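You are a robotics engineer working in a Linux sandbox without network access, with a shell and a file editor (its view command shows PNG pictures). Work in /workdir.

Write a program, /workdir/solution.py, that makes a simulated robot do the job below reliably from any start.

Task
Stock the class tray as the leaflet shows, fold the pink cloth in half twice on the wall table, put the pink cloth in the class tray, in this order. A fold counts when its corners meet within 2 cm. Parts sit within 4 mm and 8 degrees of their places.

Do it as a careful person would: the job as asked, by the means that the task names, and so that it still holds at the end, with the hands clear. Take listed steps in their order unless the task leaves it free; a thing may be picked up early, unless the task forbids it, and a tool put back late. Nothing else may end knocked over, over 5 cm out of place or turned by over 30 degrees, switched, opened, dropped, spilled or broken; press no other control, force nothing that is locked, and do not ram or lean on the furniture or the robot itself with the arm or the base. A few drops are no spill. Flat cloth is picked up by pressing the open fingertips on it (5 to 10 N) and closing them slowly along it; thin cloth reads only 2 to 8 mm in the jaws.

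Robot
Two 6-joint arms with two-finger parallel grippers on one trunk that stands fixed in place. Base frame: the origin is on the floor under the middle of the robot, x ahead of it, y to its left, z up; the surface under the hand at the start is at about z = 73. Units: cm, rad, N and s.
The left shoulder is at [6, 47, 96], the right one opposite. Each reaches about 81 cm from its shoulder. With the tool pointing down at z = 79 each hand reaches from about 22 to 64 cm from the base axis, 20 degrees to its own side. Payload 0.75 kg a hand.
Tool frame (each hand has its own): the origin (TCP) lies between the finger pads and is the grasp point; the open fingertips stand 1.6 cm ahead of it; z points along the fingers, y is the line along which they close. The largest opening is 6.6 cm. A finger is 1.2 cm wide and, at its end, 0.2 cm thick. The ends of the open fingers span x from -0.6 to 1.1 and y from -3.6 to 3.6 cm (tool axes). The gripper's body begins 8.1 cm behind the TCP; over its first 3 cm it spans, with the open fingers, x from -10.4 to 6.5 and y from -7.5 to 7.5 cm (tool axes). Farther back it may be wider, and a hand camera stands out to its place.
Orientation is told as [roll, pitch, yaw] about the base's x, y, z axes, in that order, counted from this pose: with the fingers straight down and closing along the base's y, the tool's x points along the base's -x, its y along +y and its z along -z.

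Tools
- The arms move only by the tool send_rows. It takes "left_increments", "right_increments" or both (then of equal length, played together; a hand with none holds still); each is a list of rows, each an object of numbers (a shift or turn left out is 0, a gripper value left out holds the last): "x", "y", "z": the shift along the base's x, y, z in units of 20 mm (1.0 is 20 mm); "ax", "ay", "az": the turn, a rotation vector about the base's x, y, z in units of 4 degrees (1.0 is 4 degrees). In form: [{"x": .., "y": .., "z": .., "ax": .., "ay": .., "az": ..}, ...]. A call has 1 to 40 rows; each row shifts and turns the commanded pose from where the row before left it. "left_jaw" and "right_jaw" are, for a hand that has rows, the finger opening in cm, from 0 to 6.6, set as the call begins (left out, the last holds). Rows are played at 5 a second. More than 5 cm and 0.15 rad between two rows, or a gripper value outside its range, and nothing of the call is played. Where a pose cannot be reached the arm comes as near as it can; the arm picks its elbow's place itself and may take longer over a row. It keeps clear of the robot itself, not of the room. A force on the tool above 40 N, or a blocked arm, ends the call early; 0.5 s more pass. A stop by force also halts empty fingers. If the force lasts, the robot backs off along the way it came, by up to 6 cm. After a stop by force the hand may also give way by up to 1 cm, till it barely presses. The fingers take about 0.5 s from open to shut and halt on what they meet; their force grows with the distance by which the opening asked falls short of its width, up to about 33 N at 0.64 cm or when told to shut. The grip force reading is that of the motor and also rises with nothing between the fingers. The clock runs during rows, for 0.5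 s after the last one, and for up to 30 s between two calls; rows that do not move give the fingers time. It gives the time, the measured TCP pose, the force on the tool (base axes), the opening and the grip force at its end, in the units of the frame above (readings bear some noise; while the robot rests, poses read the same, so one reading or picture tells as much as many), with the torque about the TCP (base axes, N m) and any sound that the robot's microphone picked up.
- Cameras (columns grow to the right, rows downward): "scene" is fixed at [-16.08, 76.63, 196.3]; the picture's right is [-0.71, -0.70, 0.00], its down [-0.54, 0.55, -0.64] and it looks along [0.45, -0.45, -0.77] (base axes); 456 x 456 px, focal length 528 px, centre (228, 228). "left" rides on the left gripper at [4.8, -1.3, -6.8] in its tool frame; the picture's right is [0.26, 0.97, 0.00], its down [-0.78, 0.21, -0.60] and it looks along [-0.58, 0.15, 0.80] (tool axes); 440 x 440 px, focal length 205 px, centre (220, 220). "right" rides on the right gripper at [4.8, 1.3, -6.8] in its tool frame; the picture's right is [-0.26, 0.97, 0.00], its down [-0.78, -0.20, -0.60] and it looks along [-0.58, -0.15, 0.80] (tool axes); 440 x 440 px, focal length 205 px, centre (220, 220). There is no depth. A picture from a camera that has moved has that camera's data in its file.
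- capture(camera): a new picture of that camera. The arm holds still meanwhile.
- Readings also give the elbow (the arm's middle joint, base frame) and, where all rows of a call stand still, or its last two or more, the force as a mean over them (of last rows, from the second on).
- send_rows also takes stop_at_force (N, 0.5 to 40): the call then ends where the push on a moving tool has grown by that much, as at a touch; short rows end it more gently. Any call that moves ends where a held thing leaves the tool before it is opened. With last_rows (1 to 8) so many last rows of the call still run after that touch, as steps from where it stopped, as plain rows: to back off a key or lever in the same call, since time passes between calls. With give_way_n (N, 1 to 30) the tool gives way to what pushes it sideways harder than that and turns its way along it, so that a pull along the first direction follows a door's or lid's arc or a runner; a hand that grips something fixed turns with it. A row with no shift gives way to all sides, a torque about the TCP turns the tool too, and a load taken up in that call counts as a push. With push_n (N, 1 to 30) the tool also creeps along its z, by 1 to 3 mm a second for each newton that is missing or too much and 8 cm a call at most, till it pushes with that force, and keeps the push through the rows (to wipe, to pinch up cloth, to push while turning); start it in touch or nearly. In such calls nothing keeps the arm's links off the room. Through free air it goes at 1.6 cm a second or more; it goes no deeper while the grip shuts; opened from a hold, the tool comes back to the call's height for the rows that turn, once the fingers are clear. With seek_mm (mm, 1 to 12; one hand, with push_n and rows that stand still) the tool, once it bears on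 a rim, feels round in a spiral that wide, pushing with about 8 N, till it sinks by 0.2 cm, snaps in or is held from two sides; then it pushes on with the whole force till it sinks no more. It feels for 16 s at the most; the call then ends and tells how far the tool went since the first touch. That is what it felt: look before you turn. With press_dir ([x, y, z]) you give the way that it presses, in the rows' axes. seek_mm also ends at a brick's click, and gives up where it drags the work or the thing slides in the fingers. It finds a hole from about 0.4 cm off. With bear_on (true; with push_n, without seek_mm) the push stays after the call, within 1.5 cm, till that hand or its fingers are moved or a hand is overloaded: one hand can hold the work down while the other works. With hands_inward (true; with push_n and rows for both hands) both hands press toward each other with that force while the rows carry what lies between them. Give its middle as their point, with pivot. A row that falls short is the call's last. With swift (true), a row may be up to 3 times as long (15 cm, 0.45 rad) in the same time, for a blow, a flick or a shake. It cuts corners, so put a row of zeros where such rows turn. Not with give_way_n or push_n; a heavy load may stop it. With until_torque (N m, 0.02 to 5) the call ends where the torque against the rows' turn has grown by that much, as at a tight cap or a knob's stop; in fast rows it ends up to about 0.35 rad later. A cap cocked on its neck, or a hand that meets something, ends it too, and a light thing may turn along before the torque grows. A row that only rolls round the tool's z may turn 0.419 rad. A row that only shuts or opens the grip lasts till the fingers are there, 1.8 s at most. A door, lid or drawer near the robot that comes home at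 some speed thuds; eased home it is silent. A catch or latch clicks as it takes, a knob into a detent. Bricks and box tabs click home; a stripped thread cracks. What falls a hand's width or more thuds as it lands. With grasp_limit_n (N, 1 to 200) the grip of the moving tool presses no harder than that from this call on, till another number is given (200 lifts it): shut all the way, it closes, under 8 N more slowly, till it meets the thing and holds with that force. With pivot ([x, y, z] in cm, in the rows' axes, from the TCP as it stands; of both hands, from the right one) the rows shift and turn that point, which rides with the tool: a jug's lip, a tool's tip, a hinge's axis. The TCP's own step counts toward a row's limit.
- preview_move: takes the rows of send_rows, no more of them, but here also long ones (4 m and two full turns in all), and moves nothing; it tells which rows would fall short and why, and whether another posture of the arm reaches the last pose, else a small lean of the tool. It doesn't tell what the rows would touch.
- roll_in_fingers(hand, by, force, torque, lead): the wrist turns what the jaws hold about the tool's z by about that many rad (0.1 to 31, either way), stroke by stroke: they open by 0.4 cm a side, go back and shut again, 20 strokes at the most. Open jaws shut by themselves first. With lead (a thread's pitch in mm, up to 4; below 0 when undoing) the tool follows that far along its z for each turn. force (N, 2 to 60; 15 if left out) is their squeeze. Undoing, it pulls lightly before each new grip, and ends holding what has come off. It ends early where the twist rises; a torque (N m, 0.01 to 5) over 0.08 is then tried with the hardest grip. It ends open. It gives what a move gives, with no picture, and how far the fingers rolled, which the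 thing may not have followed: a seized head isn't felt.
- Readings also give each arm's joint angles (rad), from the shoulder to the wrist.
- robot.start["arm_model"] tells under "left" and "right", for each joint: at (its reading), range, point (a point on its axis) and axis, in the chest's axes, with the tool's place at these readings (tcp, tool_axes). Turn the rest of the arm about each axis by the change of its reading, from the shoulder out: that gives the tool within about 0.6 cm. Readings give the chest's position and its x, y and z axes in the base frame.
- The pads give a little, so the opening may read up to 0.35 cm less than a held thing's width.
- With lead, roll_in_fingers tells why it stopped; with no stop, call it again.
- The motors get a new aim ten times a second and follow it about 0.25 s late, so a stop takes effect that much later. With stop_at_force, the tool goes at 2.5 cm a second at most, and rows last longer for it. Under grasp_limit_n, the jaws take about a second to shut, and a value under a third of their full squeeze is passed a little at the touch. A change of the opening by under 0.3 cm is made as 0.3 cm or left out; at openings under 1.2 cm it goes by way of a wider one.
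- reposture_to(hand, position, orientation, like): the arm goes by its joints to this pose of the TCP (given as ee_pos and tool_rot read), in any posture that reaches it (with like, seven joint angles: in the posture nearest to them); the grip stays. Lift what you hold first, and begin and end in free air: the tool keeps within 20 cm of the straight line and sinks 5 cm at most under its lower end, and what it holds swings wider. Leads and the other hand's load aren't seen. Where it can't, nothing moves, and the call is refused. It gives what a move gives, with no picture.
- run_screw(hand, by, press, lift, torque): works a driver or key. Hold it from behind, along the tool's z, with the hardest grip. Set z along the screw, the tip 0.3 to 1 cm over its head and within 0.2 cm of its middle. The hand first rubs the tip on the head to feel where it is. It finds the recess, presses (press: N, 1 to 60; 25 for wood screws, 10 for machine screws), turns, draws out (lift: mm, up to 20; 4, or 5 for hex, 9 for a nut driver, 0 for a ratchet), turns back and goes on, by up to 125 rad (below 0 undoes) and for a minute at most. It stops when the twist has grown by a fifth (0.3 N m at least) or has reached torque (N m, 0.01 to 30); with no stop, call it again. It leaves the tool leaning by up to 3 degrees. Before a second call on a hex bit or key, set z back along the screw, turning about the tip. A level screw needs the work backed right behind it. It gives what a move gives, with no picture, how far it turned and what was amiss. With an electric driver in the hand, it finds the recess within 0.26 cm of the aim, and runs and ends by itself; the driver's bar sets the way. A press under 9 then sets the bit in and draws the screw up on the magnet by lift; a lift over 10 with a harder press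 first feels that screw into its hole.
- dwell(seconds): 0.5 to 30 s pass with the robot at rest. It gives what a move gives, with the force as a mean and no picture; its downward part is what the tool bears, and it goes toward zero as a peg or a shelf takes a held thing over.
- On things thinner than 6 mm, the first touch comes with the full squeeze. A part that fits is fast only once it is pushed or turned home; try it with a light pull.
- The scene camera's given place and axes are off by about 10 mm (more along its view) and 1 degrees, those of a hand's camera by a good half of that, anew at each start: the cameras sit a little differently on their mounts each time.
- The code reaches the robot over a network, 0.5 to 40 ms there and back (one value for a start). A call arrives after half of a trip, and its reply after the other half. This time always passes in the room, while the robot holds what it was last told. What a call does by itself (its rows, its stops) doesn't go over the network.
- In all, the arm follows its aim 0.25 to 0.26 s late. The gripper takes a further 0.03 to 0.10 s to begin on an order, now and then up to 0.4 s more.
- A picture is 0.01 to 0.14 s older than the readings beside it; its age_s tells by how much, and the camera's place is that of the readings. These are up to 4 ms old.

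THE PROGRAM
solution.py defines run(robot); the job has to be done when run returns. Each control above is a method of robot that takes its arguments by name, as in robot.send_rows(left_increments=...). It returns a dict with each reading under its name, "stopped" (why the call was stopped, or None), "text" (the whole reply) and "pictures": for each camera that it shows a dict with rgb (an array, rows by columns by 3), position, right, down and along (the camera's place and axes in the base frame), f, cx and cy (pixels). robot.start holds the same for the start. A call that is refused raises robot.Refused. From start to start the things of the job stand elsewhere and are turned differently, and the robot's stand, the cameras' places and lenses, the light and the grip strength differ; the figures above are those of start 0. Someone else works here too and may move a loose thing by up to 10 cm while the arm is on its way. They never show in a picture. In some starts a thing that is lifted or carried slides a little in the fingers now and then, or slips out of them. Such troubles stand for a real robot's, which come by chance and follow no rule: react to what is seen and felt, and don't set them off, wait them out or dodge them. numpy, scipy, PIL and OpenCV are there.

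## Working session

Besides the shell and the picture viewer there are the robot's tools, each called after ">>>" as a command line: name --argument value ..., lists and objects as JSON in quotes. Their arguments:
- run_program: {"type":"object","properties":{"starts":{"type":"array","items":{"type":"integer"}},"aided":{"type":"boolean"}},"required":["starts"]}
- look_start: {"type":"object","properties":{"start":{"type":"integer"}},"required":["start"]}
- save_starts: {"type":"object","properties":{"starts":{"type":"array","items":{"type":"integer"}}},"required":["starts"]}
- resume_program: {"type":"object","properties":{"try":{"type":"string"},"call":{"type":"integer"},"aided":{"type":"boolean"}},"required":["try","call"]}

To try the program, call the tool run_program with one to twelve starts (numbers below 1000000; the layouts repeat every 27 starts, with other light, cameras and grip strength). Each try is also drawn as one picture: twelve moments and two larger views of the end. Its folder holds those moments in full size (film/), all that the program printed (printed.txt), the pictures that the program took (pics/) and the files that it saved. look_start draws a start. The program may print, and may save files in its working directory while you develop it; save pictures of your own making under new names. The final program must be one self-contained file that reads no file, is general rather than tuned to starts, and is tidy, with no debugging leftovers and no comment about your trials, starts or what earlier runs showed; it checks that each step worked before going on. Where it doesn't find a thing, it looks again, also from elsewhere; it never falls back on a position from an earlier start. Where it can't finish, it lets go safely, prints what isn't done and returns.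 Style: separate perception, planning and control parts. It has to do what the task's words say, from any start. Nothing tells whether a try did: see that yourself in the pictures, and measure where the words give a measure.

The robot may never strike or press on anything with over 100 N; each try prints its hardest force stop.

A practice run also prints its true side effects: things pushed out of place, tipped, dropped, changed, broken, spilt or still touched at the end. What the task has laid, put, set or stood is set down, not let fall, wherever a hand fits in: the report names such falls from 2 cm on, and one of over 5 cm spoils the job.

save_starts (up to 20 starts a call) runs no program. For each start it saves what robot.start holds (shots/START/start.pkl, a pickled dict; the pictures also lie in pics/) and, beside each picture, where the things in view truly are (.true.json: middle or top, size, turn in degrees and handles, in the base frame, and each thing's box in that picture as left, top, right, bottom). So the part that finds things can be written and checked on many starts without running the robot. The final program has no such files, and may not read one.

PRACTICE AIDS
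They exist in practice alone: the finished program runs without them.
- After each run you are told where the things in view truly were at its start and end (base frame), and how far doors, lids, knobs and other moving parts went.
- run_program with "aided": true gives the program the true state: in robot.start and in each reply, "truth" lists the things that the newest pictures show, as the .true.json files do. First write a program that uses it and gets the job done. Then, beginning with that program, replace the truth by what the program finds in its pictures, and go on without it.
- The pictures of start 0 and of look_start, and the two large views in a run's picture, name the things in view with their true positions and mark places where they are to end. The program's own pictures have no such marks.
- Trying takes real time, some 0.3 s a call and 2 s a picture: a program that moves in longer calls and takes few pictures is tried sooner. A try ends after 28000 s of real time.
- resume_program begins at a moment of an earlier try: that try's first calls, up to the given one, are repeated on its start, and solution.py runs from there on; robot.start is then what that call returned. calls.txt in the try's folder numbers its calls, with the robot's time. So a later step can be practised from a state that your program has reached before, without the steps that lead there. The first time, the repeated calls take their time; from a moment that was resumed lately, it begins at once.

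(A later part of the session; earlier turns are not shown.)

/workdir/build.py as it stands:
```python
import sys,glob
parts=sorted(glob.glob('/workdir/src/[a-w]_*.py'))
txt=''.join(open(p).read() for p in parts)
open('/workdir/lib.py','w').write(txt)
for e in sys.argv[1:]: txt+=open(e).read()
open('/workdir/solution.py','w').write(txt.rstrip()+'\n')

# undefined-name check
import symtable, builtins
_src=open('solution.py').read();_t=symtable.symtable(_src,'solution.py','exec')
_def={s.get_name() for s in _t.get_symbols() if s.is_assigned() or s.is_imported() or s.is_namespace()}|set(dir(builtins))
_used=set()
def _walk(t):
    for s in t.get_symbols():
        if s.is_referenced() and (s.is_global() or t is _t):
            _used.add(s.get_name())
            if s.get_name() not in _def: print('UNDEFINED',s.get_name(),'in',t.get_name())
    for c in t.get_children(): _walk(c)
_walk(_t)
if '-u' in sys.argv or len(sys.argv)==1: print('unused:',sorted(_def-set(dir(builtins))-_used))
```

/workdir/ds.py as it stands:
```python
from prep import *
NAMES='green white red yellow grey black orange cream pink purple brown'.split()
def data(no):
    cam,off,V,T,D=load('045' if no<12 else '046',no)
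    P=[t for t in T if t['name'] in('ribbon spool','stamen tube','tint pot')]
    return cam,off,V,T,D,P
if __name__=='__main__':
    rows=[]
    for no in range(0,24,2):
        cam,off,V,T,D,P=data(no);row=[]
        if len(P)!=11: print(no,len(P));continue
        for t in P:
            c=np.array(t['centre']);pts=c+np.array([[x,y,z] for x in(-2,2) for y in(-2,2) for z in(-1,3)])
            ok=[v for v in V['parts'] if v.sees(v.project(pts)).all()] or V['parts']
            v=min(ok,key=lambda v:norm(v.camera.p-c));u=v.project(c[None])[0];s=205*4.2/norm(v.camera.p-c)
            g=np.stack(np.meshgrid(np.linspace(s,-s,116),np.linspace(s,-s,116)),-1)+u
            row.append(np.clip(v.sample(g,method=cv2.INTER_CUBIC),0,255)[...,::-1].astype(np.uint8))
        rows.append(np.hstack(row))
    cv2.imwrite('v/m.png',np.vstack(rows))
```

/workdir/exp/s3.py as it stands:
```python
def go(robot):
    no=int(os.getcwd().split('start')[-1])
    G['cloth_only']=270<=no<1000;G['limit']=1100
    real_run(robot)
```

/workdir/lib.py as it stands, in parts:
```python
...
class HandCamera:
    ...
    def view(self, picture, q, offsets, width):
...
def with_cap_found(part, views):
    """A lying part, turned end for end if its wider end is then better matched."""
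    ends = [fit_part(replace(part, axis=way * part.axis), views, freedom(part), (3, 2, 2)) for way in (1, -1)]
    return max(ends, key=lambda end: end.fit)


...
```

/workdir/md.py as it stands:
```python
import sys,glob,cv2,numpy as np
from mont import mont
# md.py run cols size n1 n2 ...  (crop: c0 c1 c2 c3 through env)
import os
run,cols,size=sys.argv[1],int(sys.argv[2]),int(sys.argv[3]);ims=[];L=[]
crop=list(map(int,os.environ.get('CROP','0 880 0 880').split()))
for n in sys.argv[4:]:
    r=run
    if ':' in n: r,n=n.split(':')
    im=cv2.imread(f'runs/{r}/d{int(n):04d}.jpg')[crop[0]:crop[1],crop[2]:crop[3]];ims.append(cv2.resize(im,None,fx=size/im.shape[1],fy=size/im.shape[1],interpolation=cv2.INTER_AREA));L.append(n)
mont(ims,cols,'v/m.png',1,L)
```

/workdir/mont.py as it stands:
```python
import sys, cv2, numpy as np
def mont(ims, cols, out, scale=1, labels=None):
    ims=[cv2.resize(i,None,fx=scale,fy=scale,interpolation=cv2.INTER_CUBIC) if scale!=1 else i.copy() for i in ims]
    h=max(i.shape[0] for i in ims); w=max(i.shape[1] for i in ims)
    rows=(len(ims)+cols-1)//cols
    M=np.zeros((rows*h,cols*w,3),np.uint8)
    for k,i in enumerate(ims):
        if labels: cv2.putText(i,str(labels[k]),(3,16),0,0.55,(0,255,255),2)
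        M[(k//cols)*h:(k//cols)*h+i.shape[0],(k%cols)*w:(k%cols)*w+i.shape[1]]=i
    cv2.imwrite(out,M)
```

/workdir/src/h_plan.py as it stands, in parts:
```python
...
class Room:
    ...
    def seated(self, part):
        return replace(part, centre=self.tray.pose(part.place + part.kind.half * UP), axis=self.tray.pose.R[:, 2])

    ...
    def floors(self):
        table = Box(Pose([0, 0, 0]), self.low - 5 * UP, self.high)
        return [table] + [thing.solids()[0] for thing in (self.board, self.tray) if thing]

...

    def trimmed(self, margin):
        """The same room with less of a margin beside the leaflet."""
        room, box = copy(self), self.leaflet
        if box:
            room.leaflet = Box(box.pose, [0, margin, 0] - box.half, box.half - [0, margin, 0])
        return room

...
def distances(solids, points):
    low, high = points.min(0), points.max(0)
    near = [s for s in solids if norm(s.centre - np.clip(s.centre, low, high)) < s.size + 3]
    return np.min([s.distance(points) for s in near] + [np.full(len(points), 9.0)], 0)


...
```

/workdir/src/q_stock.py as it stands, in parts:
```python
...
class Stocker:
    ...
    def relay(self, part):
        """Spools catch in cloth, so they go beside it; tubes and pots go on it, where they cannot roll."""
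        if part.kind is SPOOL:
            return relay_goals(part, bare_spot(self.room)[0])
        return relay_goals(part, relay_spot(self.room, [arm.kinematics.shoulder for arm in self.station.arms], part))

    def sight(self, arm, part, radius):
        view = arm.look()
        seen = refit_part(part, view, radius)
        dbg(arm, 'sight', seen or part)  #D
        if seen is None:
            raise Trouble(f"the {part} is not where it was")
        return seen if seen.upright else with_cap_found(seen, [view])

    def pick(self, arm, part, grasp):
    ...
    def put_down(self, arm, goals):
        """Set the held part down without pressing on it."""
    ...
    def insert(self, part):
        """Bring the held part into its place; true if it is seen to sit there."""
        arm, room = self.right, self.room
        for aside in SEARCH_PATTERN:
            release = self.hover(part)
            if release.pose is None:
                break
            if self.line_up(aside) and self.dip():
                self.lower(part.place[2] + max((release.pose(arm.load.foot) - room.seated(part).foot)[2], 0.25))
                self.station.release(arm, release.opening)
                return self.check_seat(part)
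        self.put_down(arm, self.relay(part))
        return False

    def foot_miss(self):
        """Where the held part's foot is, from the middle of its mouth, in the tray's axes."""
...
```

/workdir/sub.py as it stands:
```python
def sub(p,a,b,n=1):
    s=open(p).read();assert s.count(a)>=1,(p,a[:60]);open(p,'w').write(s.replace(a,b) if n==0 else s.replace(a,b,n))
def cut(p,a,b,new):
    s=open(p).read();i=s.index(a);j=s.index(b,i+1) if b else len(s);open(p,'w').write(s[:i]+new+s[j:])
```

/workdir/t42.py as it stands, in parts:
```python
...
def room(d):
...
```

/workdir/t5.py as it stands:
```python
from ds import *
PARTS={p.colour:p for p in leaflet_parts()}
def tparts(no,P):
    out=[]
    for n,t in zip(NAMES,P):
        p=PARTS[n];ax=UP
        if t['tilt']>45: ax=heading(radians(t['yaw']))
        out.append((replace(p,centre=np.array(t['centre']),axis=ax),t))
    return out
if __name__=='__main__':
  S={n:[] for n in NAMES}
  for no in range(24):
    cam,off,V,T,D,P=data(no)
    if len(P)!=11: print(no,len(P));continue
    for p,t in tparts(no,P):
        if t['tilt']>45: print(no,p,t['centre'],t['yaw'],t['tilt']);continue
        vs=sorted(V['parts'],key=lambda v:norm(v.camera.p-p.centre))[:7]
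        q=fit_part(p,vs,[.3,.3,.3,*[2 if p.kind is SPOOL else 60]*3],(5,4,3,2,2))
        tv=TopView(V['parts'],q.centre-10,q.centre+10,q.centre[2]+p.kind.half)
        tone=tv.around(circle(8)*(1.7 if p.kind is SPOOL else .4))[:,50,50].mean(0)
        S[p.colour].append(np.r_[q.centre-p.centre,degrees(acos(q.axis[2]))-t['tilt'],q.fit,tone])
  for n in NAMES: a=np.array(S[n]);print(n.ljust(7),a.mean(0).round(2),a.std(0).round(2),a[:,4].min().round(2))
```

```bash
cd /workdir && sed -n 110,316p src/d_parts.py
```

```text
        padded = np.pad(self.tones, ((25, 25), (25, 25), (0, 0)), "edge")
        return np.array([padded[i:i + rows, j:j + columns] for i, j in np.round(offsets[:, :2] / self.CELL).astype(int) + 25])

    def patches(self, inner, outer):
        """How much each cell looks like the middle of an even patch that stands out, and the patch's tone."""
        inside, weights = self.around(inner), np.float32([1, 1.5, 1.5])
        tone = inside.mean(0)
        uneven = (abs(inside - tone) @ weights).mean(0)
        contrast = np.sqrt(np.minimum(abs(self.around(outer) - tone) @ weights, 0.8)).mean(0)
        return np.where(self.count > 0, contrast - 0.8 * np.sqrt(uneven), -9), tone


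def part_outline(part, eye):
    """Edge points seen from the eye: tangents, directions out of the part, and how they move if its body swells."""
    axis, sides = part.axis, across(part.axis)
    height = (eye - part.centre) @ axis
    away = eye - part.centre - height * axis
    spokes = circle(24)[:, :2] @ sides
    edges = []
    for radius, low, high in part.kind.sections:
        clear = radius < part.kind.radius
        for level, facing in ((low, -1), (high, 1)):
            if abs(level) == part.kind.half:
                open_face = (height - level) * facing > 0
                rim = spokes if open_face else spokes[spokes @ away > 1.2 * radius]
                outward = rim if open_face else np.tile(facing * axis, (len(rim), 1))
                edges += [(part.centre + level * axis + r * rim, np.cross(axis, rim), outward, clear * rim)
                          for r in (radius, *part.kind.circles[:2 * int(open_face)])]
        if norm(away) > 1.5 * radius:
            levels = np.arange(low + 0.25, high - 0.1, 0.35)[:, None] * axis
            for turn in np.array([1, -1]) * acos(radius / norm(away)):
                side = np.tile(rot(axis * turn) @ unit(away), (len(levels), 1))
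                edges.append((part.centre + levels + radius * side, np.tile(axis, (len(levels), 1)), side, clear * side))
    return [np.vstack(column) for column in zip(*edges)]


def part_edges(part, swell, view, reach):
    """How far each edge point is from the nearest edge in the picture, and how it moves with the part."""
    points, tangents, outward, swelling = part_outline(part, view.camera.p)
    points = points + swell * swelling
    pixels, normals = view.normals(points, tangents, outward)
    seen = view.sees(pixels)
    if seen.sum() < 8:
        return np.zeros((0, 7)), np.zeros(0), np.zeros(0)
    points, pixels, normals, swelling = points[seen], pixels[seen], normals[seen], swelling[seen]
    profiles = view.profiles(pixels, normals, reach)
    steepness = norm(rises(profiles), axis=2) / (profiles.mean((1, 2))[:, None] + 30)
    misses, strength = peaks(steepness, reach)
    slopes = view.slopes(points, normals)
    return (np.c_[slopes, np.cross(points - part.centre, slopes), (slopes * swelling).sum(1)], misses,
            np.clip((strength - 0.03) / 0.08, 0, 1))


def fit_part(part, views, stiffness, reaches=(4, 3, 2, 2)):
    """The part moved onto its edges; `stiffness` holds it back in x, y, z and in turning about them.

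    The clear body of a tube or pot looks thinner or thicker with the light, so its width is fitted too.
    """
    start, total = part, np.zeros(7)
    for reach in reaches:
        slopes, misses, weights = (np.concatenate(c) for c in zip(*[part_edges(part, total[6], v, reach) for v in views]))
        if len(misses) < 12:
            return replace(start, fit=0.0)
        step = robust_step(slopes, misses, weights / len(views), reach / 4, [*stiffness, 12 * reach], -total)
        total += step
        part = replace(start, centre=start.centre + total[:3], axis=rot(total[3:6]) @ start.axis)
    return replace(part, fit=np.mean(weights * np.exp(-0.5 * ((misses - slopes @ step) / 0.8) ** 2)))


def freedom(part):
    """How stiffly a resting part is held to its guess while it is fitted."""
    if not part.upright:
        return [0.5, 0.5, 3, 20, 20, 1]
    return [0.5, 0.5, 3] + [10 if part.kind is SPOOL else 60] * 3


def likeness(tone, part, shade=0.0, spread=0.25):
    """How like the part's a tone is, from 0 to 1; strong colours may come out paler or deeper."""
    hue = np.array(part.tone[1:])
    miss = tone[..., 1:] - hue
    along = miss @ unit(hue)
    squares = (np.maximum((miss ** 2).sum(-1) - along ** 2, 0) / (0.05 + 0.05 * norm(hue)) ** 2
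               + (along / (0.05 + 0.2 * norm(hue))) ** 2 + ((tone[..., 0] - part.tone[0] + shade) / spread) ** 2)
    return np.exp(-squares / 8)


def surface_likeness(part, views):
    """How well the surfaces that face the cameras have the part's colour."""
    kind, values = part.kind, []
    for view in views:
        toward = unit(view.camera.p - part.centre)
        facing = toward @ part.axis
        face = part.centre + np.sign(facing) * kind.half * part.axis
        spokes = circle(8)[:, :2] @ across(part.axis)
        side = (part.centre + 0.9 * kind.radius * unit(toward - facing * part.axis)
                + np.linspace(-0.8, 0.8, 8)[:, None] * kind.half * part.axis)
        level, spread = tones(np.median(view.rgb[::8, ::8][view.free[::8, ::8] > 0], 0))[0], 0.45
        if kind is SPOOL and abs(facing) > 0.4:
            level, spread = np.median(tones(view.sample(view.project(face + 0.85 * spokes)))[:, 0]) - 0.45, 0.12
        for points, shade, shown in ((face + (1.7 if kind is SPOOL else 0.45 * kind.radius) * spokes, 0, abs(facing) > 0.4),
                                     (side, 0.3, abs(facing) < (0.4 if kind is SPOOL else 0.8))):
            pixels = view.project(points)
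            if shown:
                values += list(likeness(tones(view.sample(pixels)) - [level, 0, 0], part, shade, spread)[view.sees(pixels)])
    return np.mean(values) if values else 0.0


def likely_places(views, kind, low, high, floors, lying=True):
    """Maps of how well a part of this kind fits, standing and lying: (top view, axis, scores, tones)."""
    radius, maps = kind.radius, []
    for floor in floors:
        top = TopView(views, low, high, floor + 2 * kind.half)
        if kind is SPOOL:
            scores, tone = top.patches(1.7 * circle(12), (radius + 0.5) * circle(16))
            label = top.around(0.85 * circle(8))[..., 0]
            scores += np.clip(label.mean(0) - 2 * label.std(0) - top.tones[..., 0], -0.2, 0.3)
            tone[..., 0] -= label.mean(0) - 0.45
        else:
            scores, tone = top.patches(np.vstack([(radius - 0.4) * circle(8), np.zeros(3)]), (radius + 0.4) * circle(12))
        maps.append((top.points - kind.half * UP, UP, scores, tone))
    if lying and kind is not SPOOL:
        top = TopView(views, low, high, np.mean(floors) + radius)
        spine = np.linspace(-1, 1, 5) * (kind.half - 0.6)
        inner = np.array([(s, t * (radius - 0.5), 0) for s in spine for t in (-1, 1)])
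        outer = np.array([(s, t * (radius + 0.6), 0) for s in spine[::2] for t in (-1, 1)]
                         + [(s * (kind.half + 0.8), t * 0.4, 0) for s in (-1, 1) for t in (-1, 1)])
        for angle in np.arange(12) * pi / 12:
            maps.append((top.points, heading(angle), *top.patches(inner @ rot_z(angle).T, outer @ rot_z(angle).T)))
    return maps


def guesses(part, maps, count=2):
    """The most likely standing and the most likely lying poses of a part."""
    found = {True: [], False: []}
    for points, axis, scores, tone in maps:
        lying = axis[2] < 0.5
        scores = scores * likeness(tone, part, 0.2 * lying, 0.15 if part.kind is SPOOL else 0.3)
        cells = np.argwhere((scores == cv2.dilate(scores, np.ones((9, 9)))) & (scores > 0.05))
        found[lying] += [replace(part, centre=points[i, j], axis=axis, fit=scores[i, j]) for i, j in cells]
    chosen = []
    for group in found.values():
        kept = []
        for guess in sorted(group, key=lambda g: -g.fit):
            if len(kept) < count and all(norm(guess.centre - other.centre) > 1.5 for other in kept):
                kept.append(guess)
        chosen += kept
    return chosen


def nearest_views(views, point, count=6):
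    seeing = [view for view in views if view.sees(view.project(point + circle(4))).sum() > 2]
    return sorted(seeing, key=lambda view: norm(view.camera.p - point))[:count]


def part_quality(part, views):
    return part.fit * surface_likeness(part, views)


def find_part(part, maps, views):
    """The pose of a part that the views bear out best, or None."""
    best, best_score = None, 0.35
    for guess in guesses(part, maps):
        near = nearest_views(views, guess.centre)
        if near:
            reach = max(4, round(0.4 * near[0].f / norm(near[0].camera.p - guess.centre)))
            found = fit_part(guess, near, freedom(guess), (reach, 4, 3, 2, 2))
            score = 0.5 * guess.fit + part_quality(found, near)
            if score > best_score:
                best, best_score = found, score
    return best if best is None or best.upright else with_cap_found(best, nearest_views(views, best.centre, 3))


def refit_part(part, view, radius):
    """A part that should lie within the radius of where it is thought to be, fitted anew in one view."""
    floor = part.centre[2] - (part.kind.half if part.upright else part.kind.radius)
    maps = [m for m in likely_places([view], part.kind, part.centre - radius, part.centre + radius, [floor], not part.upright)
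            if m[1] @ part.axis > 0.95 or m[1] @ part.axis < -0.95]
    starts = [part] + [replace(part, centre=guess.centre) for guess in guesses(part, maps)]
    scale = view.f / norm(view.camera.p - part.centre)
    reaches = [max(2, round(reach * scale)) for reach in (0.5, 0.35, 0.25, 0.15, 0, 0)]
    fits = [fit_part(start, [view], freedom(part), reaches) for start in starts]
    fits = [fit for fit in fits if fit.fit > 0.35 and abs(fit.centre[2] - part.centre[2]) < 0.8]
    best = max(fits, key=lambda fit: part_quality(fit, [view]), default=None)
    return best if best and part_quality(best, [view]) > 0.2 else None


def refit_held(held, view):
    """A part between the fingers, fitted anew; both are in the tool's frame. It may have slid or turned."""
    inner = copy(view)
    inner.camera = view.tool.inverse() @ view.camera
    best = fit_part(held, [inner], [5, 5, 5, 60, 60, 60], (3, 2, 2))
    if best.fit < max(0.55, held.fit - 0.12):
        starts = [held.moved(Pose([0, 0, 0]).turned([0, turn, 0], PAD).shifted(slide * held.axis))
                  for turn in (-0.3, -0.15, 0, 0.15, 0.3) for slide in (0, -0.5, -1.0)]
        slid = max((fit_part(start, [inner], [1.5, 5, 1.5, 40, 10, 40], (6, 4, 3, 2, 2)) for start in starts),
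                   key=lambda part: part.fit)
        if slid.fit > best.fit + 0.1:
            return slid
    return best


def with_cap_found(part, views):
    """A lying part, turned end for end if its wider end is then better matched."""
    ends = [fit_part(replace(part, axis=way * part.axis), views, freedom(part), (3, 2, 2)) for way in (1, -1)]
    return max(ends, key=lambda end: end.fit)
```

```bash
cd /workdir && python md.py x 4 400 087_start132:81 087_start132:83 087_start132:99 087_start132:420 2>&1 | tail -2; cat runs/087_start*/out.txt runs/076_start*/out.txt | grep -E " sight .* (8[5-9]|9[0-9])$" | cut -c1-100
```

```text
  390 sight [56.78 26.66 73.71] fit 0.84 t-e [ 0.12 -0.26  0.19] 89
  392 sight [56.79 26.57 73.58] fit 0.86 t-e [ 0.11 -0.17  0.32] 89
  408 sight [41.82 -0.39 73.57] fit 0.89 t-e [-0.02 -0.21  0.33] 89
  410 sight [41.77 -0.37 73.54] fit 0.87 t-e [ 0.03 -0.23  0.36] 89
  122 sight [71.08 30.5  73.85] fit 0.84 t-e [-0.08  0.4   0.45] 89
  124 sight [70.99 30.53 74.01] fit 0.80 t-e [0.01 0.37 0.29] 89
  142 sight [41.86  0.5  74.06] fit 0.91 t-e [0.54 0.1  0.24] 89
  144 sight [41.86  0.46 74.24] fit 0.86 t-e [0.54 0.14 0.06] 89
  436 sight [37.85  0.21 76.52] fit 0.83 t-e [ 2.85  1.79 -2.62] 89
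  450 sight [41.79  2.61 73.33] fit 0.75 t-e [-1.09 -0.61  0.57] 89
  452 sight [41.54  2.49 73.79] fit 0.70 t-e [-0.84 -0.49  0.11] 89
  468 sight [38.47 -0.56 73.4 ] fit 0.92 t-e [-0.47  0.26  0.5 ] 89
  470 sight [38.41 -0.41 73.38] fit 0.83 t-e [-0.41  0.11  0.52] 89
  486 sight [44.22 57.64 73.58] fit 0.83 t-e [ 0.68 -0.24  0.22] 89
  488 sight [44.26 57.52 73.44] fit 0.79 t-e [ 0.64 -0.12  0.36] 89
  81 sight [49.21 25.93 74.98] fit 0.66 t-e [ 0.19  0.67 -0.68] 89
  83 sight [48.82 25.97 75.66] fit 0.68 t-e [ 0.58  0.63 -1.36] 89
  99 sight [56.52 26.43 74.36] fit 0.95 t-e [-0.02  0.67 -0.06] 89
  101 sight [56.56 26.32 74.26] fit 0.80 t-e [-0.06  0.78  0.04] 89
  115 sight [42.35  0.1  74.35] fit 0.93 t-e [0.25 0.5  0.05] 89
  117 sight [42.3   0.04 74.38] fit 0.89 t-e [0.3  0.56 0.02] 89
  382 sight [35.07  4.06 75.46] fit 0.83 t-e [ 0.23  0.44 -0.06] 89
  384 sight [35.25  4.09 75.24] fit 0.83 t-e [0.05 0.41 0.16] 89
  420 sight [35.29  3.75 75.28] fit 0.71 t-e [-0.79  0.95  0.02] 93
  437 sight [37.94 26.31 73.61] fit 0.87 t-e [0.06 0.19 0.29] 89
  439 sight [37.93 26.25 73.65] fit 0.84 t-e [0.07 0.25 0.25] 89
  405 sight [72.04 27.11 73.83] fit 0.71 t-e [-0.94 -0.31 -0.03] 89
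  407 sight [71.95 27.1  74.11] fit 0.62 t-e [-0.85 -0.3  -0.31] 89
  425 sight [42.56 -0.02 73.59] fit 0.80 t-e [-0.06 -0.28  0.31] 89
  427 sight [42.53  0.01 73.54] fit 0.87 t-e [-0.03 -0.31  0.36] 89
  119 sight [65.25 28.73 74.65] fit 0.75 t-e [-0.05  0.17 -0.35] 89
  121 sight [65.44 28.72 74.64] fit 0.74 t-e [-0.24  0.18 -0.34] 89
  137 sight [38.52 -0.41 74.21] fit 0.90 t-e [-0.12  0.01  0.09] 89
  139 sight [38.42 -0.43 74.34] fit 0.83 t-e [-0.02  0.03 -0.04] 89
  446 sight [72.62 44.6  73.23] fit 0.72 t-e [-1.42  0.7   0.57] 89
  448 sight [71.13 45.03 73.46] fit 0.79 t-e [0.07 0.27 0.34] 89
  464 sight [42.29 -0.41 73.65] fit 0.89 t-e [-0.19  0.31  0.25] 89
  466 sight [42.29 -0.38 73.71] fit 0.83 t-e [-0.19  0.28  0.19] 89
  487 sight [42.22 -2.27 73.68] fit 0.89 t-e [-0.02  0.17  0.22] 89
  489 sight [42.24 -2.28 73.81] fit 0.82 t-e [-0.04  0.18  0.09] 89
  121 sight [61.51 47.44 73.79] fit 0.89 t-e [ 0.59 -0.74  0.51] 89
  123 sight [61.5  47.44 73.88] fit 0.73 t-e [ 0.6  -0.74  0.42] 89
  424 sight [70.94 34.15 73.56] fit 0.82 t-e [ 0.16 -0.85  0.24] 89
  426 sight [70.84 34.14 73.65] fit 0.74 t-e [ 0.26 -0.84  0.15] 89
  442 sight [42.95  0.85 73.49] fit 0.88 t-e [ 0.15 -0.85  0.41] 89
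  444 sight [43.04  0.75 73.59] fit 0.81 t-e [ 0.06 -0.75  0.31] 89
  487 sight [41.92 58.35 73.81] fit 0.69 t-e [ 0.08  0.15 -0.01] 90
  489 sight [41.91 58.73 73.41] fit 0.78 t-e [ 0.09 -0.23  0.39] 90
  399 sight [66.49 31.98 73.38] fit 0.79 t-e [-0.39 -0.18  0.42] 89
  401 sight [66.43 32.01 73.62] fit 0.71 t-e [-0.33 -0.21  0.18] 89
  418 sight [38.28  0.55 73.42] fit 0.92 t-e [ 0.22 -0.15  0.48] 89
  420 sight [38.29  0.59 73.42] fit 0.79 t-e [ 0.21 -0.19  0.48] 89
  123 sight [47.15 31.05 73.99] fit 0.89 t-e [-0.55  0.35  0.31] 89
  125 sight [47.1  30.89 74.26] fit 0.77 t-e [-0.5   0.51  0.04] 89
```

View /workdir/v/m.png

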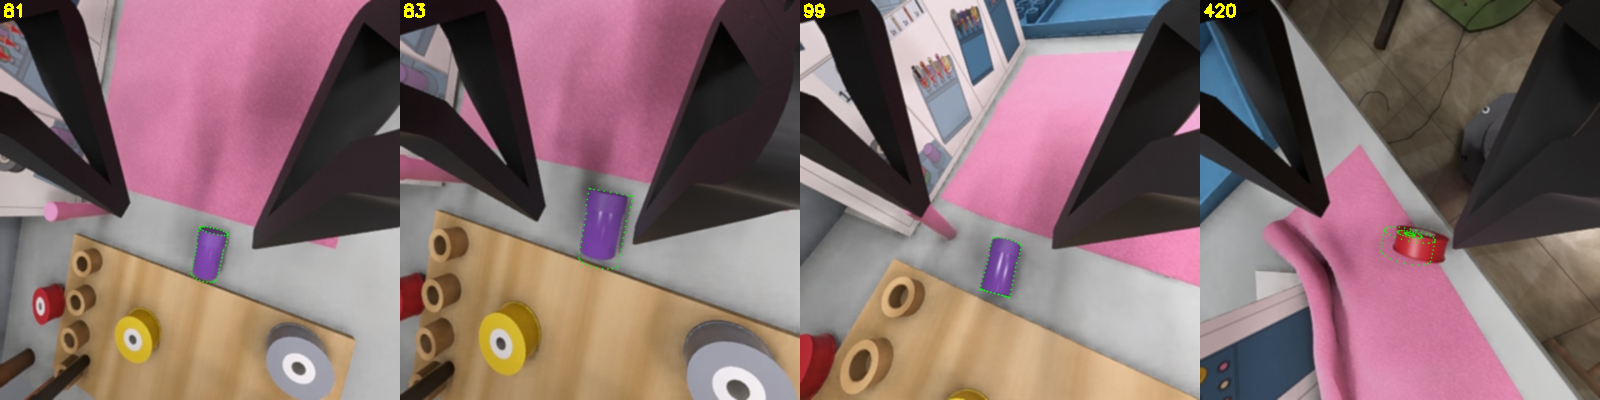

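```bash
cd /workdir && python - <<'E'
from sub import *
f='src/q_stock.py'
sub(f,"        return seen if seen.upright else with_cap_found(seen, [view])\n","        return seen if seen.upright else self.room.settled(with_cap_found(seen, [view]), view.camera.p)\n")
sub(f,"        self.put_down(arm, self.relay(part))\n        return False\n\n    def foot_miss","        self.put_down(arm, self.relay(room.seated(part)))\n        return False\n\n    def foot_miss")
sub('src/h_plan.py','''    def trimmed(self, margin):''','''    def settled(self, part, eye):
        """A lying part, slid along the line of sight until it about rests on what is below it."""
        gap, ray = distances(self.floors(), part.centre[None])[0] - part.kind.radius, part.centre - eye
        return replace(part, centre=part.centre - (gap - np.clip(gap, -0.45, 0.25)) * ray / ray[2])

    def trimmed(self, margin):''')
E
python build.py exp/dbg.py exp/s3.py; for s in 130 127 112; do echo == $s; sed -n '/^P [0-9]* closed/,$p' runs/087_start$s/out.txt | grep -E "^P|TROUBLE|JAM|clear|stowed" | cut -c1-190; done
```

```text
== 130
P 669 closed 0.4 -0.7 -0.0 | -2.9 -1.3 4.2 | -1.4 -1.8 4.2 | -0.4 -0.3 -0.0 spread 5.4 0.18 tip [-3.27 -3.97  2.05]
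P 679 done 0.4 -0.7 -0.0 | -0.9 0.1 0.8 | 0.2 -0.6 0.2 | -0.5 -0.3 -0.0 spread 1.7 1.48 tip [-2.8   0.6  11.46]
  clear 12.00 1.61 [ 1.3   1.07  1.07 -1.14  0.88  0.24]
P 689 under 17.1 5.7 -0.0 | 16.0 6.5 0.8 | 17.0 5.8 0.2 | 16.3 6.1 -0.0 spread 1.6 6.58 tip [3.68 1.17 2.66]
P 696 spine 18.4 5.9 -0.0 | 17.2 6.7 0.7 | 18.3 6.0 0.2 | 17.5 6.3 -0.0 spread 1.6 0.20 tip [2.93 0.68 1.47]
P 699 stow 4.7 19.5 -0.5 | 5.6 19.6 -0.2 | 5.5 18.6 0.1 | 6.4 20.3 0.8 spread 2.3 0.18 tip [ 1.69 18.86 17.03]
P 701 stow 5.1 9.7 0.1 | 6.0 9.2 0.1 | 5.8 8.9 -0.1 | 6.8 8.0 -0.1 spread 2.4 0.16 tip [-0.69 -6.14  1.51]
stowed [-13.97  -4.83   0.64  -7.3    0.51  10.05 -14.58  10.44] 53.0 -13.6 73.8 | 53.9 -14.1 73.8 | 53.7 -14.4 73.6 | 54.7 -15.3 73.6 spread 2.4
== 127
P 689 closed -0.3 -0.2 -0.0 | -3.6 -1.5 4.4 | -3.1 -1.9 4.2 | -0.8 -0.1 -0.0 spread 5.7 0.22 tip [-3.23 -3.79  2.21]
P 699 done -0.3 -0.3 -0.0 | -1.1 -0.1 0.1 | -1.1 -0.5 0.3 | -0.8 -0.1 -0.0 spread 0.9 1.51 tip [-2.52  0.46 11.89]
  clear 12.00 1.57 [ 1.3   1.05  1.11 -1.15  0.87  0.27]
P 709 under 16.9 6.2 -0.0 | 16.2 6.4 0.2 | 16.2 5.9 0.3 | 16.4 6.3 -0.0 spread 0.8 6.59 tip [3.14 1.47 2.82]
P 716 spine 18.8 6.3 -0.0 | 18.1 6.5 0.2 | 18.0 6.1 0.3 | 18.3 6.5 -0.0 spread 0.9 0.00 tip [3.05 0.7  1.77]
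TROUBLE scoop
  clear 14.50 2.87 [ 1.24  1.05  1.12 -1.19  0.79  0.23]
P 730 under 17.2 6.7 -0.0 | 16.5 6.8 0.2 | 16.4 6.4 0.3 | 16.7 6.8 -0.0 spread 0.9 6.59 tip [3.45 1.7  2.81]
P 737 spine 18.6 7.1 -0.0 | 17.9 7.2 0.2 | 17.8 6.8 0.3 | 18.1 7.2 -0.0 spread 0.9 0.00 tip [2.99 0.72 1.63]
TROUBLE scoop
  clear 17.00 4.47 [ 1.18  1.05  1.12 -1.21  0.71  0.18]
P 751 under 17.0 7.6 -0.0 | 16.3 7.8 0.2 | 16.2 7.3 0.3 | 16.5 7.7 -0.0 spread 0.9 6.59 tip [3.55 1.53 2.8 ]
P 758 spine 18.2 8.1 -0.0 | 17.6 8.2 0.2 | 17.5 7.8 0.3 | 17.7 8.2 -0.0 spread 0.8 0.00 tip [2.81 0.78 1.39]
TROUBLE scoop
  clear 22.00 6.81 [ 1.11  1.04  1.13 -1.25  0.58  0.13]
P 772 under 15.4 8.5 -0.0 | 14.7 8.7 0.2 | 14.7 8.2 0.3 | 14.9 8.6 -0.0 spread 0.8 6.59 tip [3.66 1.93 2.77]
P 779 spine 15.8 8.8 -0.0 | 15.1 8.9 0.2 | 15.1 8.4 0.5 | 15.3 8.9 -0.0 spread 0.9 0.32 tip [2.94 1.2  1.56]
P 782 stow 1.8 18.9 2.0 | 1.8 18.9 2.5 | 2.0 18.6 2.9 | 2.3 19.8 2.5 spread 1.3 0.29 tip [-0.64 18.86 17.58]
P 784 stow 5.1 8.2 0.7 | 5.1 7.6 0.6 | 5.1 7.2 0.5 | 5.4 7.8 0.7 spread 1.0 0.29 tip [ 0.02 -6.12  1.32]
stowed [-12.94  -8.77   1.35  -8.71   0.95   8.54 -13.66   8.27] 53.3 -18.4 73.8 | 53.3 -19.0 73.7 | 53.3 -19.4 73.6 | 53.6 -18.8 73.8 spread 1.0
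== 112
P 628 closed 0.4 0.1 -0.0 | -2.4 -1.2 4.2 | -1.6 -1.6 4.2 | -0.5 0.0 -0.0 spread 5.2 0.20 tip [-3.09 -4.04  2.24]
P 638 done 0.4 0.1 -0.0 | -0.6 0.1 1.1 | 0.3 -0.3 0.6 | -0.5 0.1 -0.0 spread 1.5 1.50 tip [-2.74  0.44 11.9 ]
  clear 14.50 1.77 [ 1.28  1.05  1.12 -1.18  0.82  0.25]
P 648 under 16.1 7.8 -0.0 | 15.3 7.9 1.0 | 16.1 7.5 0.6 | 15.2 7.9 -0.0 spread 1.3 6.58 tip [3.1  1.68 2.91]
P 655 spine 17.9 8.2 -0.0 | 17.1 8.2 0.8 | 18.0 7.8 0.5 | 17.0 8.2 -0.0 spread 1.2 0.12 tip [2.65 0.84 1.5 ]
TROUBLE scoop
  clear 17.00 3.54 [ 1.22  1.04  1.14 -1.21  0.73  0.21]
P 669 under 15.8 8.8 -0.0 | 15.0 8.8 0.8 | 16.0 8.4 0.5 | 14.9 8.8 -0.0 spread 1.3 6.58 tip [3.36 1.88 2.91]
P 676 spine 17.2 9.2 -0.0 | 16.3 9.1 0.8 | 17.3 8.8 0.5 | 16.3 9.1 -0.0 spread 1.2 0.20 tip [2.9  0.72 1.21]
P 679 stow 4.3 21.0 0.4 | 4.5 21.0 0.7 | 4.2 20.0 0.9 | 4.0 21.0 1.1 spread 1.1 0.20 tip [-0.31 18.89 17.46]
P 681 stow 5.8 9.6 0.1 | 6.3 9.4 -0.0 | 6.5 9.0 -0.1 | 5.7 9.0 0.2 spread 0.9 0.20 tip [ 0.32 -6.4   1.49]
stowed [-13.24  -7.34   1.05  -7.6    1.15   9.58 -13.57   9.66] 54.7 -20.4 73.8 | 55.2 -20.6 73.7 | 55.4 -21.0 73.6 | 54.6 -21.0 73.9 spread 0.9
```

```bash
cd /workdir && grep -hE "^P [0-9]+ (under|spine)" runs/087_start125/out.txt runs/087_start120/out.txt| cut -c1-140; grep -hE "^  (low|under) " runs/087_start{127,130,112,125,120}/out.txt; python md.py x 4 400 087_start127:709 087_start127:716 087_start127:772 087_start127:779 087_start130:689 087_start130:696 087_start130:699 087_start130:701 087_start112:648 087_start112:655 087_start112:669 087_start112:676 2>&1 | tail -2
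```

```text
P 603 under 32.0 -1.9 0.1 | -1.1 -0.3 2.7 | -1.1 -0.5 2.2 | 31.1 -1.3 0.1 spread 33.2 5.98 tip [ 0.21 -4.58  2.66] miss [-0.07  0.03 -0.03]
P 639 under 16.9 6.5 0.1 | 15.9 7.1 0.2 | 16.6 6.4 0.3 | 15.9 7.0 -0.0 spread 1.2 6.58 tip [3.73 1.27 2.64]
P 646 spine 17.3 6.7 0.1 | 16.3 7.3 0.2 | 17.0 6.6 0.3 | 16.3 7.2 -0.0 spread 1.2 0.24 tip [3.05 0.57 1.78]
P 619 under 32.2 0.2 0.1 | 1.1 -0.8 4.0 | 1.6 -0.5 2.6 | 31.8 -0.3 0.1 spread 31.4 6.01 tip [ 0.65 -4.49  2.57] miss [ 0.02  0.11 -0.12]
P 655 under 17.1 6.6 0.1 | 15.7 7.0 0.1 | 15.7 6.4 0.3 | 16.8 6.0 -0.0 spread 1.5 6.58 tip [3.16 1.45 2.97]
P 662 spine 17.4 6.7 -0.0 | 16.0 7.1 0.1 | 16.0 6.5 0.3 | 17.0 6.2 -0.0 spread 1.5 0.34 tip [2.88 0.43 1.47]
  low [-0.09  0.26  0.38] [-2.  -8.7  5.2]
  under [-1.    0.57  0.22] [-12.5 -17.3  11. ]
  low [-0.16  0.04  0.24] [ -6.5 -17.3   8.7]
  under [-0.65  0.61  0.21] [ -9.6 -17.    8.7]
  low [-0.08  0.18  0.22] [ -5.4 -13.9   7.9]
  under [-0.5   0.28  0.2 ] [-11.7 -18.1   9.6]
  low [0.06 0.25 0.19] [ -7.2 -12.8   6.6]
  under [-0.26  0.33  0.18] [-10.7 -16.3   7.9]
  low [-0.08 -0.06  0.05] [ -5.2 -17.9   8.6]
  under [-0.46  0.28  0.07] [ -8.3 -15.4   7.2]
  low [-0.08  0.18  0.32] [ -3.8 -13.1   6. ]
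  under [-0.99  0.59  0.32] [ -6.9 -12.7   7.2]
  low [-0.    0.1   0.32] [ -6.7 -14.6  10. ]
  under [-0.68  0.62  0.31] [ -9.  -14.4  10.4]
  low [0.08 0.   0.06] [ -6.  -15.3   6.3]
  under [-0.4   0.38  0.05] [ -7.3 -17.4   7.3]
  low [-0.13  0.15  0.39] [ -6.5 -16.9  10. ]
  under [-0.97  0.54  0.38] [-11.8 -18.8  11.8]
```

View /workdir/v/m.png

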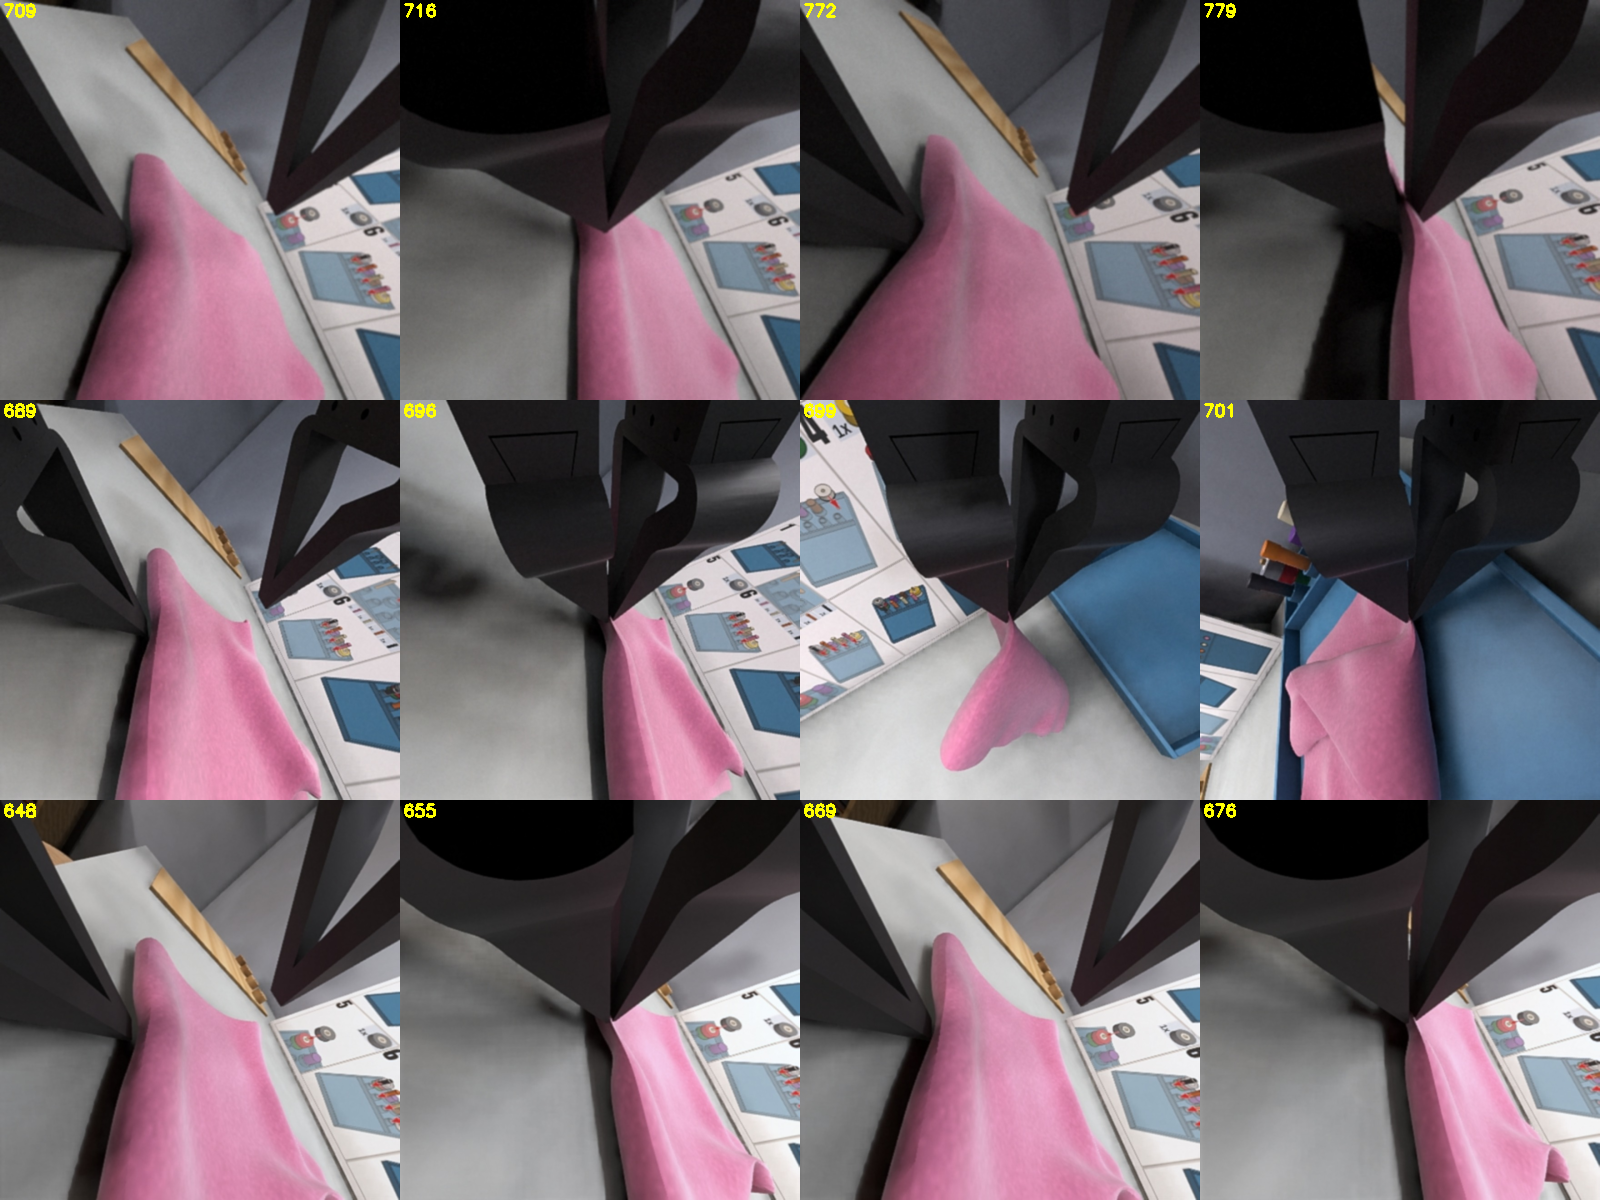

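```bash
cd /workdir && ls -lt exp | head -30; cat exp/t5.py | head -60; grep -l "press(" exp/*.py
```

```text
total 200
-rw-r--r-- 1 agent agent  127 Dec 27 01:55 s3.py
-rw-r--r-- 1 agent agent 4527 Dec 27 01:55 dbg.py
-rw-r--r-- 1 agent agent  616 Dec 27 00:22 t6.py
-rw-r--r-- 1 agent agent 2464 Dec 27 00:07 t5.py
-rw-r--r-- 1 agent agent  894 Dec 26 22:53 t4.py
-rw-r--r-- 1 agent agent 1510 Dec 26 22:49 t3.py
-rw-r--r-- 1 agent agent  223 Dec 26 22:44 t2.py
-rw-r--r-- 1 agent agent  837 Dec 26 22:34 t1.py
-rw-r--r-- 1 agent agent  591 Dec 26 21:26 s2.py
-rw-r--r-- 1 agent agent 3823 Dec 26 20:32 p4.py
-rw-r--r-- 1 agent agent 1824 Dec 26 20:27 p3.py
-rw-r--r-- 1 agent agent 1105 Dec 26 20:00 p2.py
-rw-r--r-- 1 agent agent 1766 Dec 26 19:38 p1.py
-rw-r--r-- 1 agent agent  397 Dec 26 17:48 s1.py
-rw-r--r-- 1 agent agent  505 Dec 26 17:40 x1.py
-rw-r--r-- 1 agent agent  491 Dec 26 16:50 j2.py
-rw-r--r-- 1 agent agent  748 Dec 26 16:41 j1.py
-rw-r--r-- 1 agent agent  989 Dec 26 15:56 collect2.py
-rw-r--r-- 1 agent agent 3122 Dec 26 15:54 p20_good.py
-rw-r--r-- 1 agent agent 3122 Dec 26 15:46 p20.py
-rw-r--r-- 1 agent agent 3405 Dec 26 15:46 h.py
-rw-r--r-- 1 agent agent 2972 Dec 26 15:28 p19.py
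-rw-r--r-- 1 agent agent 2410 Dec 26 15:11 cl2.py
-rw-r--r-- 1 agent agent 2934 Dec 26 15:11 p18.py
-rw-r--r-- 1 agent agent  575 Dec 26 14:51 p17.py
-rw-r--r-- 1 agent agent 2483 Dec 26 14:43 p15.py
-rw-r--r-- 1 agent agent  802 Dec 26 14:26 p16.py
-rw-r--r-- 1 agent agent 2107 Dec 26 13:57 p14.py
-rw-r--r-- 1 agent agent 1378 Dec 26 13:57 p8.py
def variant():
    f='/workdir/variant.txt';L=open(f).read().split();open(f,'w').write(' '.join(L[1:]));return L[0]
def hangtest(F,grip,azimuth):
    arm=F.right
    arm.move(*[scooping_pose(arm.kinematics, grip + a * heading(azimuth) + z * UP, azimuth, t) for a,z,t in ((1,4,45),(3,10,35),(5,20,15))],step=1.2)
    shot('hang',arm,arm.pose(TIP));say('len',norm(own()-arm.pose(TIP),axis=1))
    F.station.go(F.left,look_pose(F.left,36,34,84,-35,40,0),jaw=6.6);shot('side',F.left,arm.pose(TIP))
def go(robot):
    st,F,c=restore(robot,'078');L,R=st.arms;v=variant();say('variant',v);arm=R;K=R.kinematics
    spine,azimuth=plan_scoop(K,c)
    if v[0] in 'ts':
        tilt,depth=map(float,v[1:].split(','))
        if v[0]=='s': azimuth=radians(35)
        P=lambda u,z,o:scooping_pose(K,spine+u*heading(azimuth)+z*UP,azimuth,tilt,o)
        say('clear',clearance(P(-1.5,0,6.6),6.6,st.room.fixtures()),P(-1.5,0,6.6).R[2,2],K.inverse(P(-1.5,0,6.6)))
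        st.travel(arm,P(-1.5,0,6.6),jaw=6.6);arm.move(P(-1.5,2.5,6.6),step=2.0);arm.move(P(-1.5,0,6.6),step=1.0)
        say('low',arm.pose.p-P(-1.5,0,6.6).p,arm.force);shot('low',arm,spine)
        for u in (depth/2,depth):
            arm.move(P(u,0,6.6),step=0.6);shot('under',arm,spine,P(u,0,6.6))
        grip=spine+(depth+0.9)*heading(azimuth)
        for opening, rise in ((6.6, 0.7), (4.5, 1.1), (2.5, 1.45), (1.2, 1.7), (0.0, 1.7)):
            F.work_upper_finger(grip + rise * UP, azimuth, tilt, [opening])
        F.shut(arm);shot('spine',arm,spine)
    if v[0]=='b':
        bite=float(v[1:]);spine=(c[0]+c[3])/2;along=unit(c[3]-c[0]);ahead=np.cross(along,UP);azimuth=bearing(ahead)
        def P(o,z=0.1): return tip_pose(K,spine+(bite-o/2)*ahead+z*UP,rot(along*radians(-2))@tool_axes(bearing(along)),along)
        o=bite+1.5;say('pose',P(o).R[:,2],K.inverse(P(o)))
        st.travel(arm,P(o),jaw=o);arm.move(P(o,3),step=2.0);arm.move(P(o,1.2),step=1.0);arm.move(P(o),step=0.5);shot('low',arm,spine,P(o))
        for o in np.r_[np.arange(o-1,0.9,-1),0]:
            arm.move(P(o),step=1.0,jaw=o);shot('close',arm,spine,P(o))
        F.shut(arm);shot('spine',arm,spine)
        arm.move(P(0,4).shifted(ahead),P(0,10).shifted(3*ahead),P(0,20).shifted(5*ahead-5*along),step=1.2)
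        shot('hang',arm,arm.pose(TIP));say('len',norm(own()-arm.pose(TIP),axis=1))
        F.station.go(F.left,look_pose(F.left,36,34,84,-35,40,0),jaw=6.6);shot('side',F.left,arm.pose(TIP));return
    hangtest(F,grip,azimuth)
exp/p1.py
exp/p18.py
exp/p2.py
exp/p3.py
exp/p4.py
exp/p8.py
exp/t3.py
```

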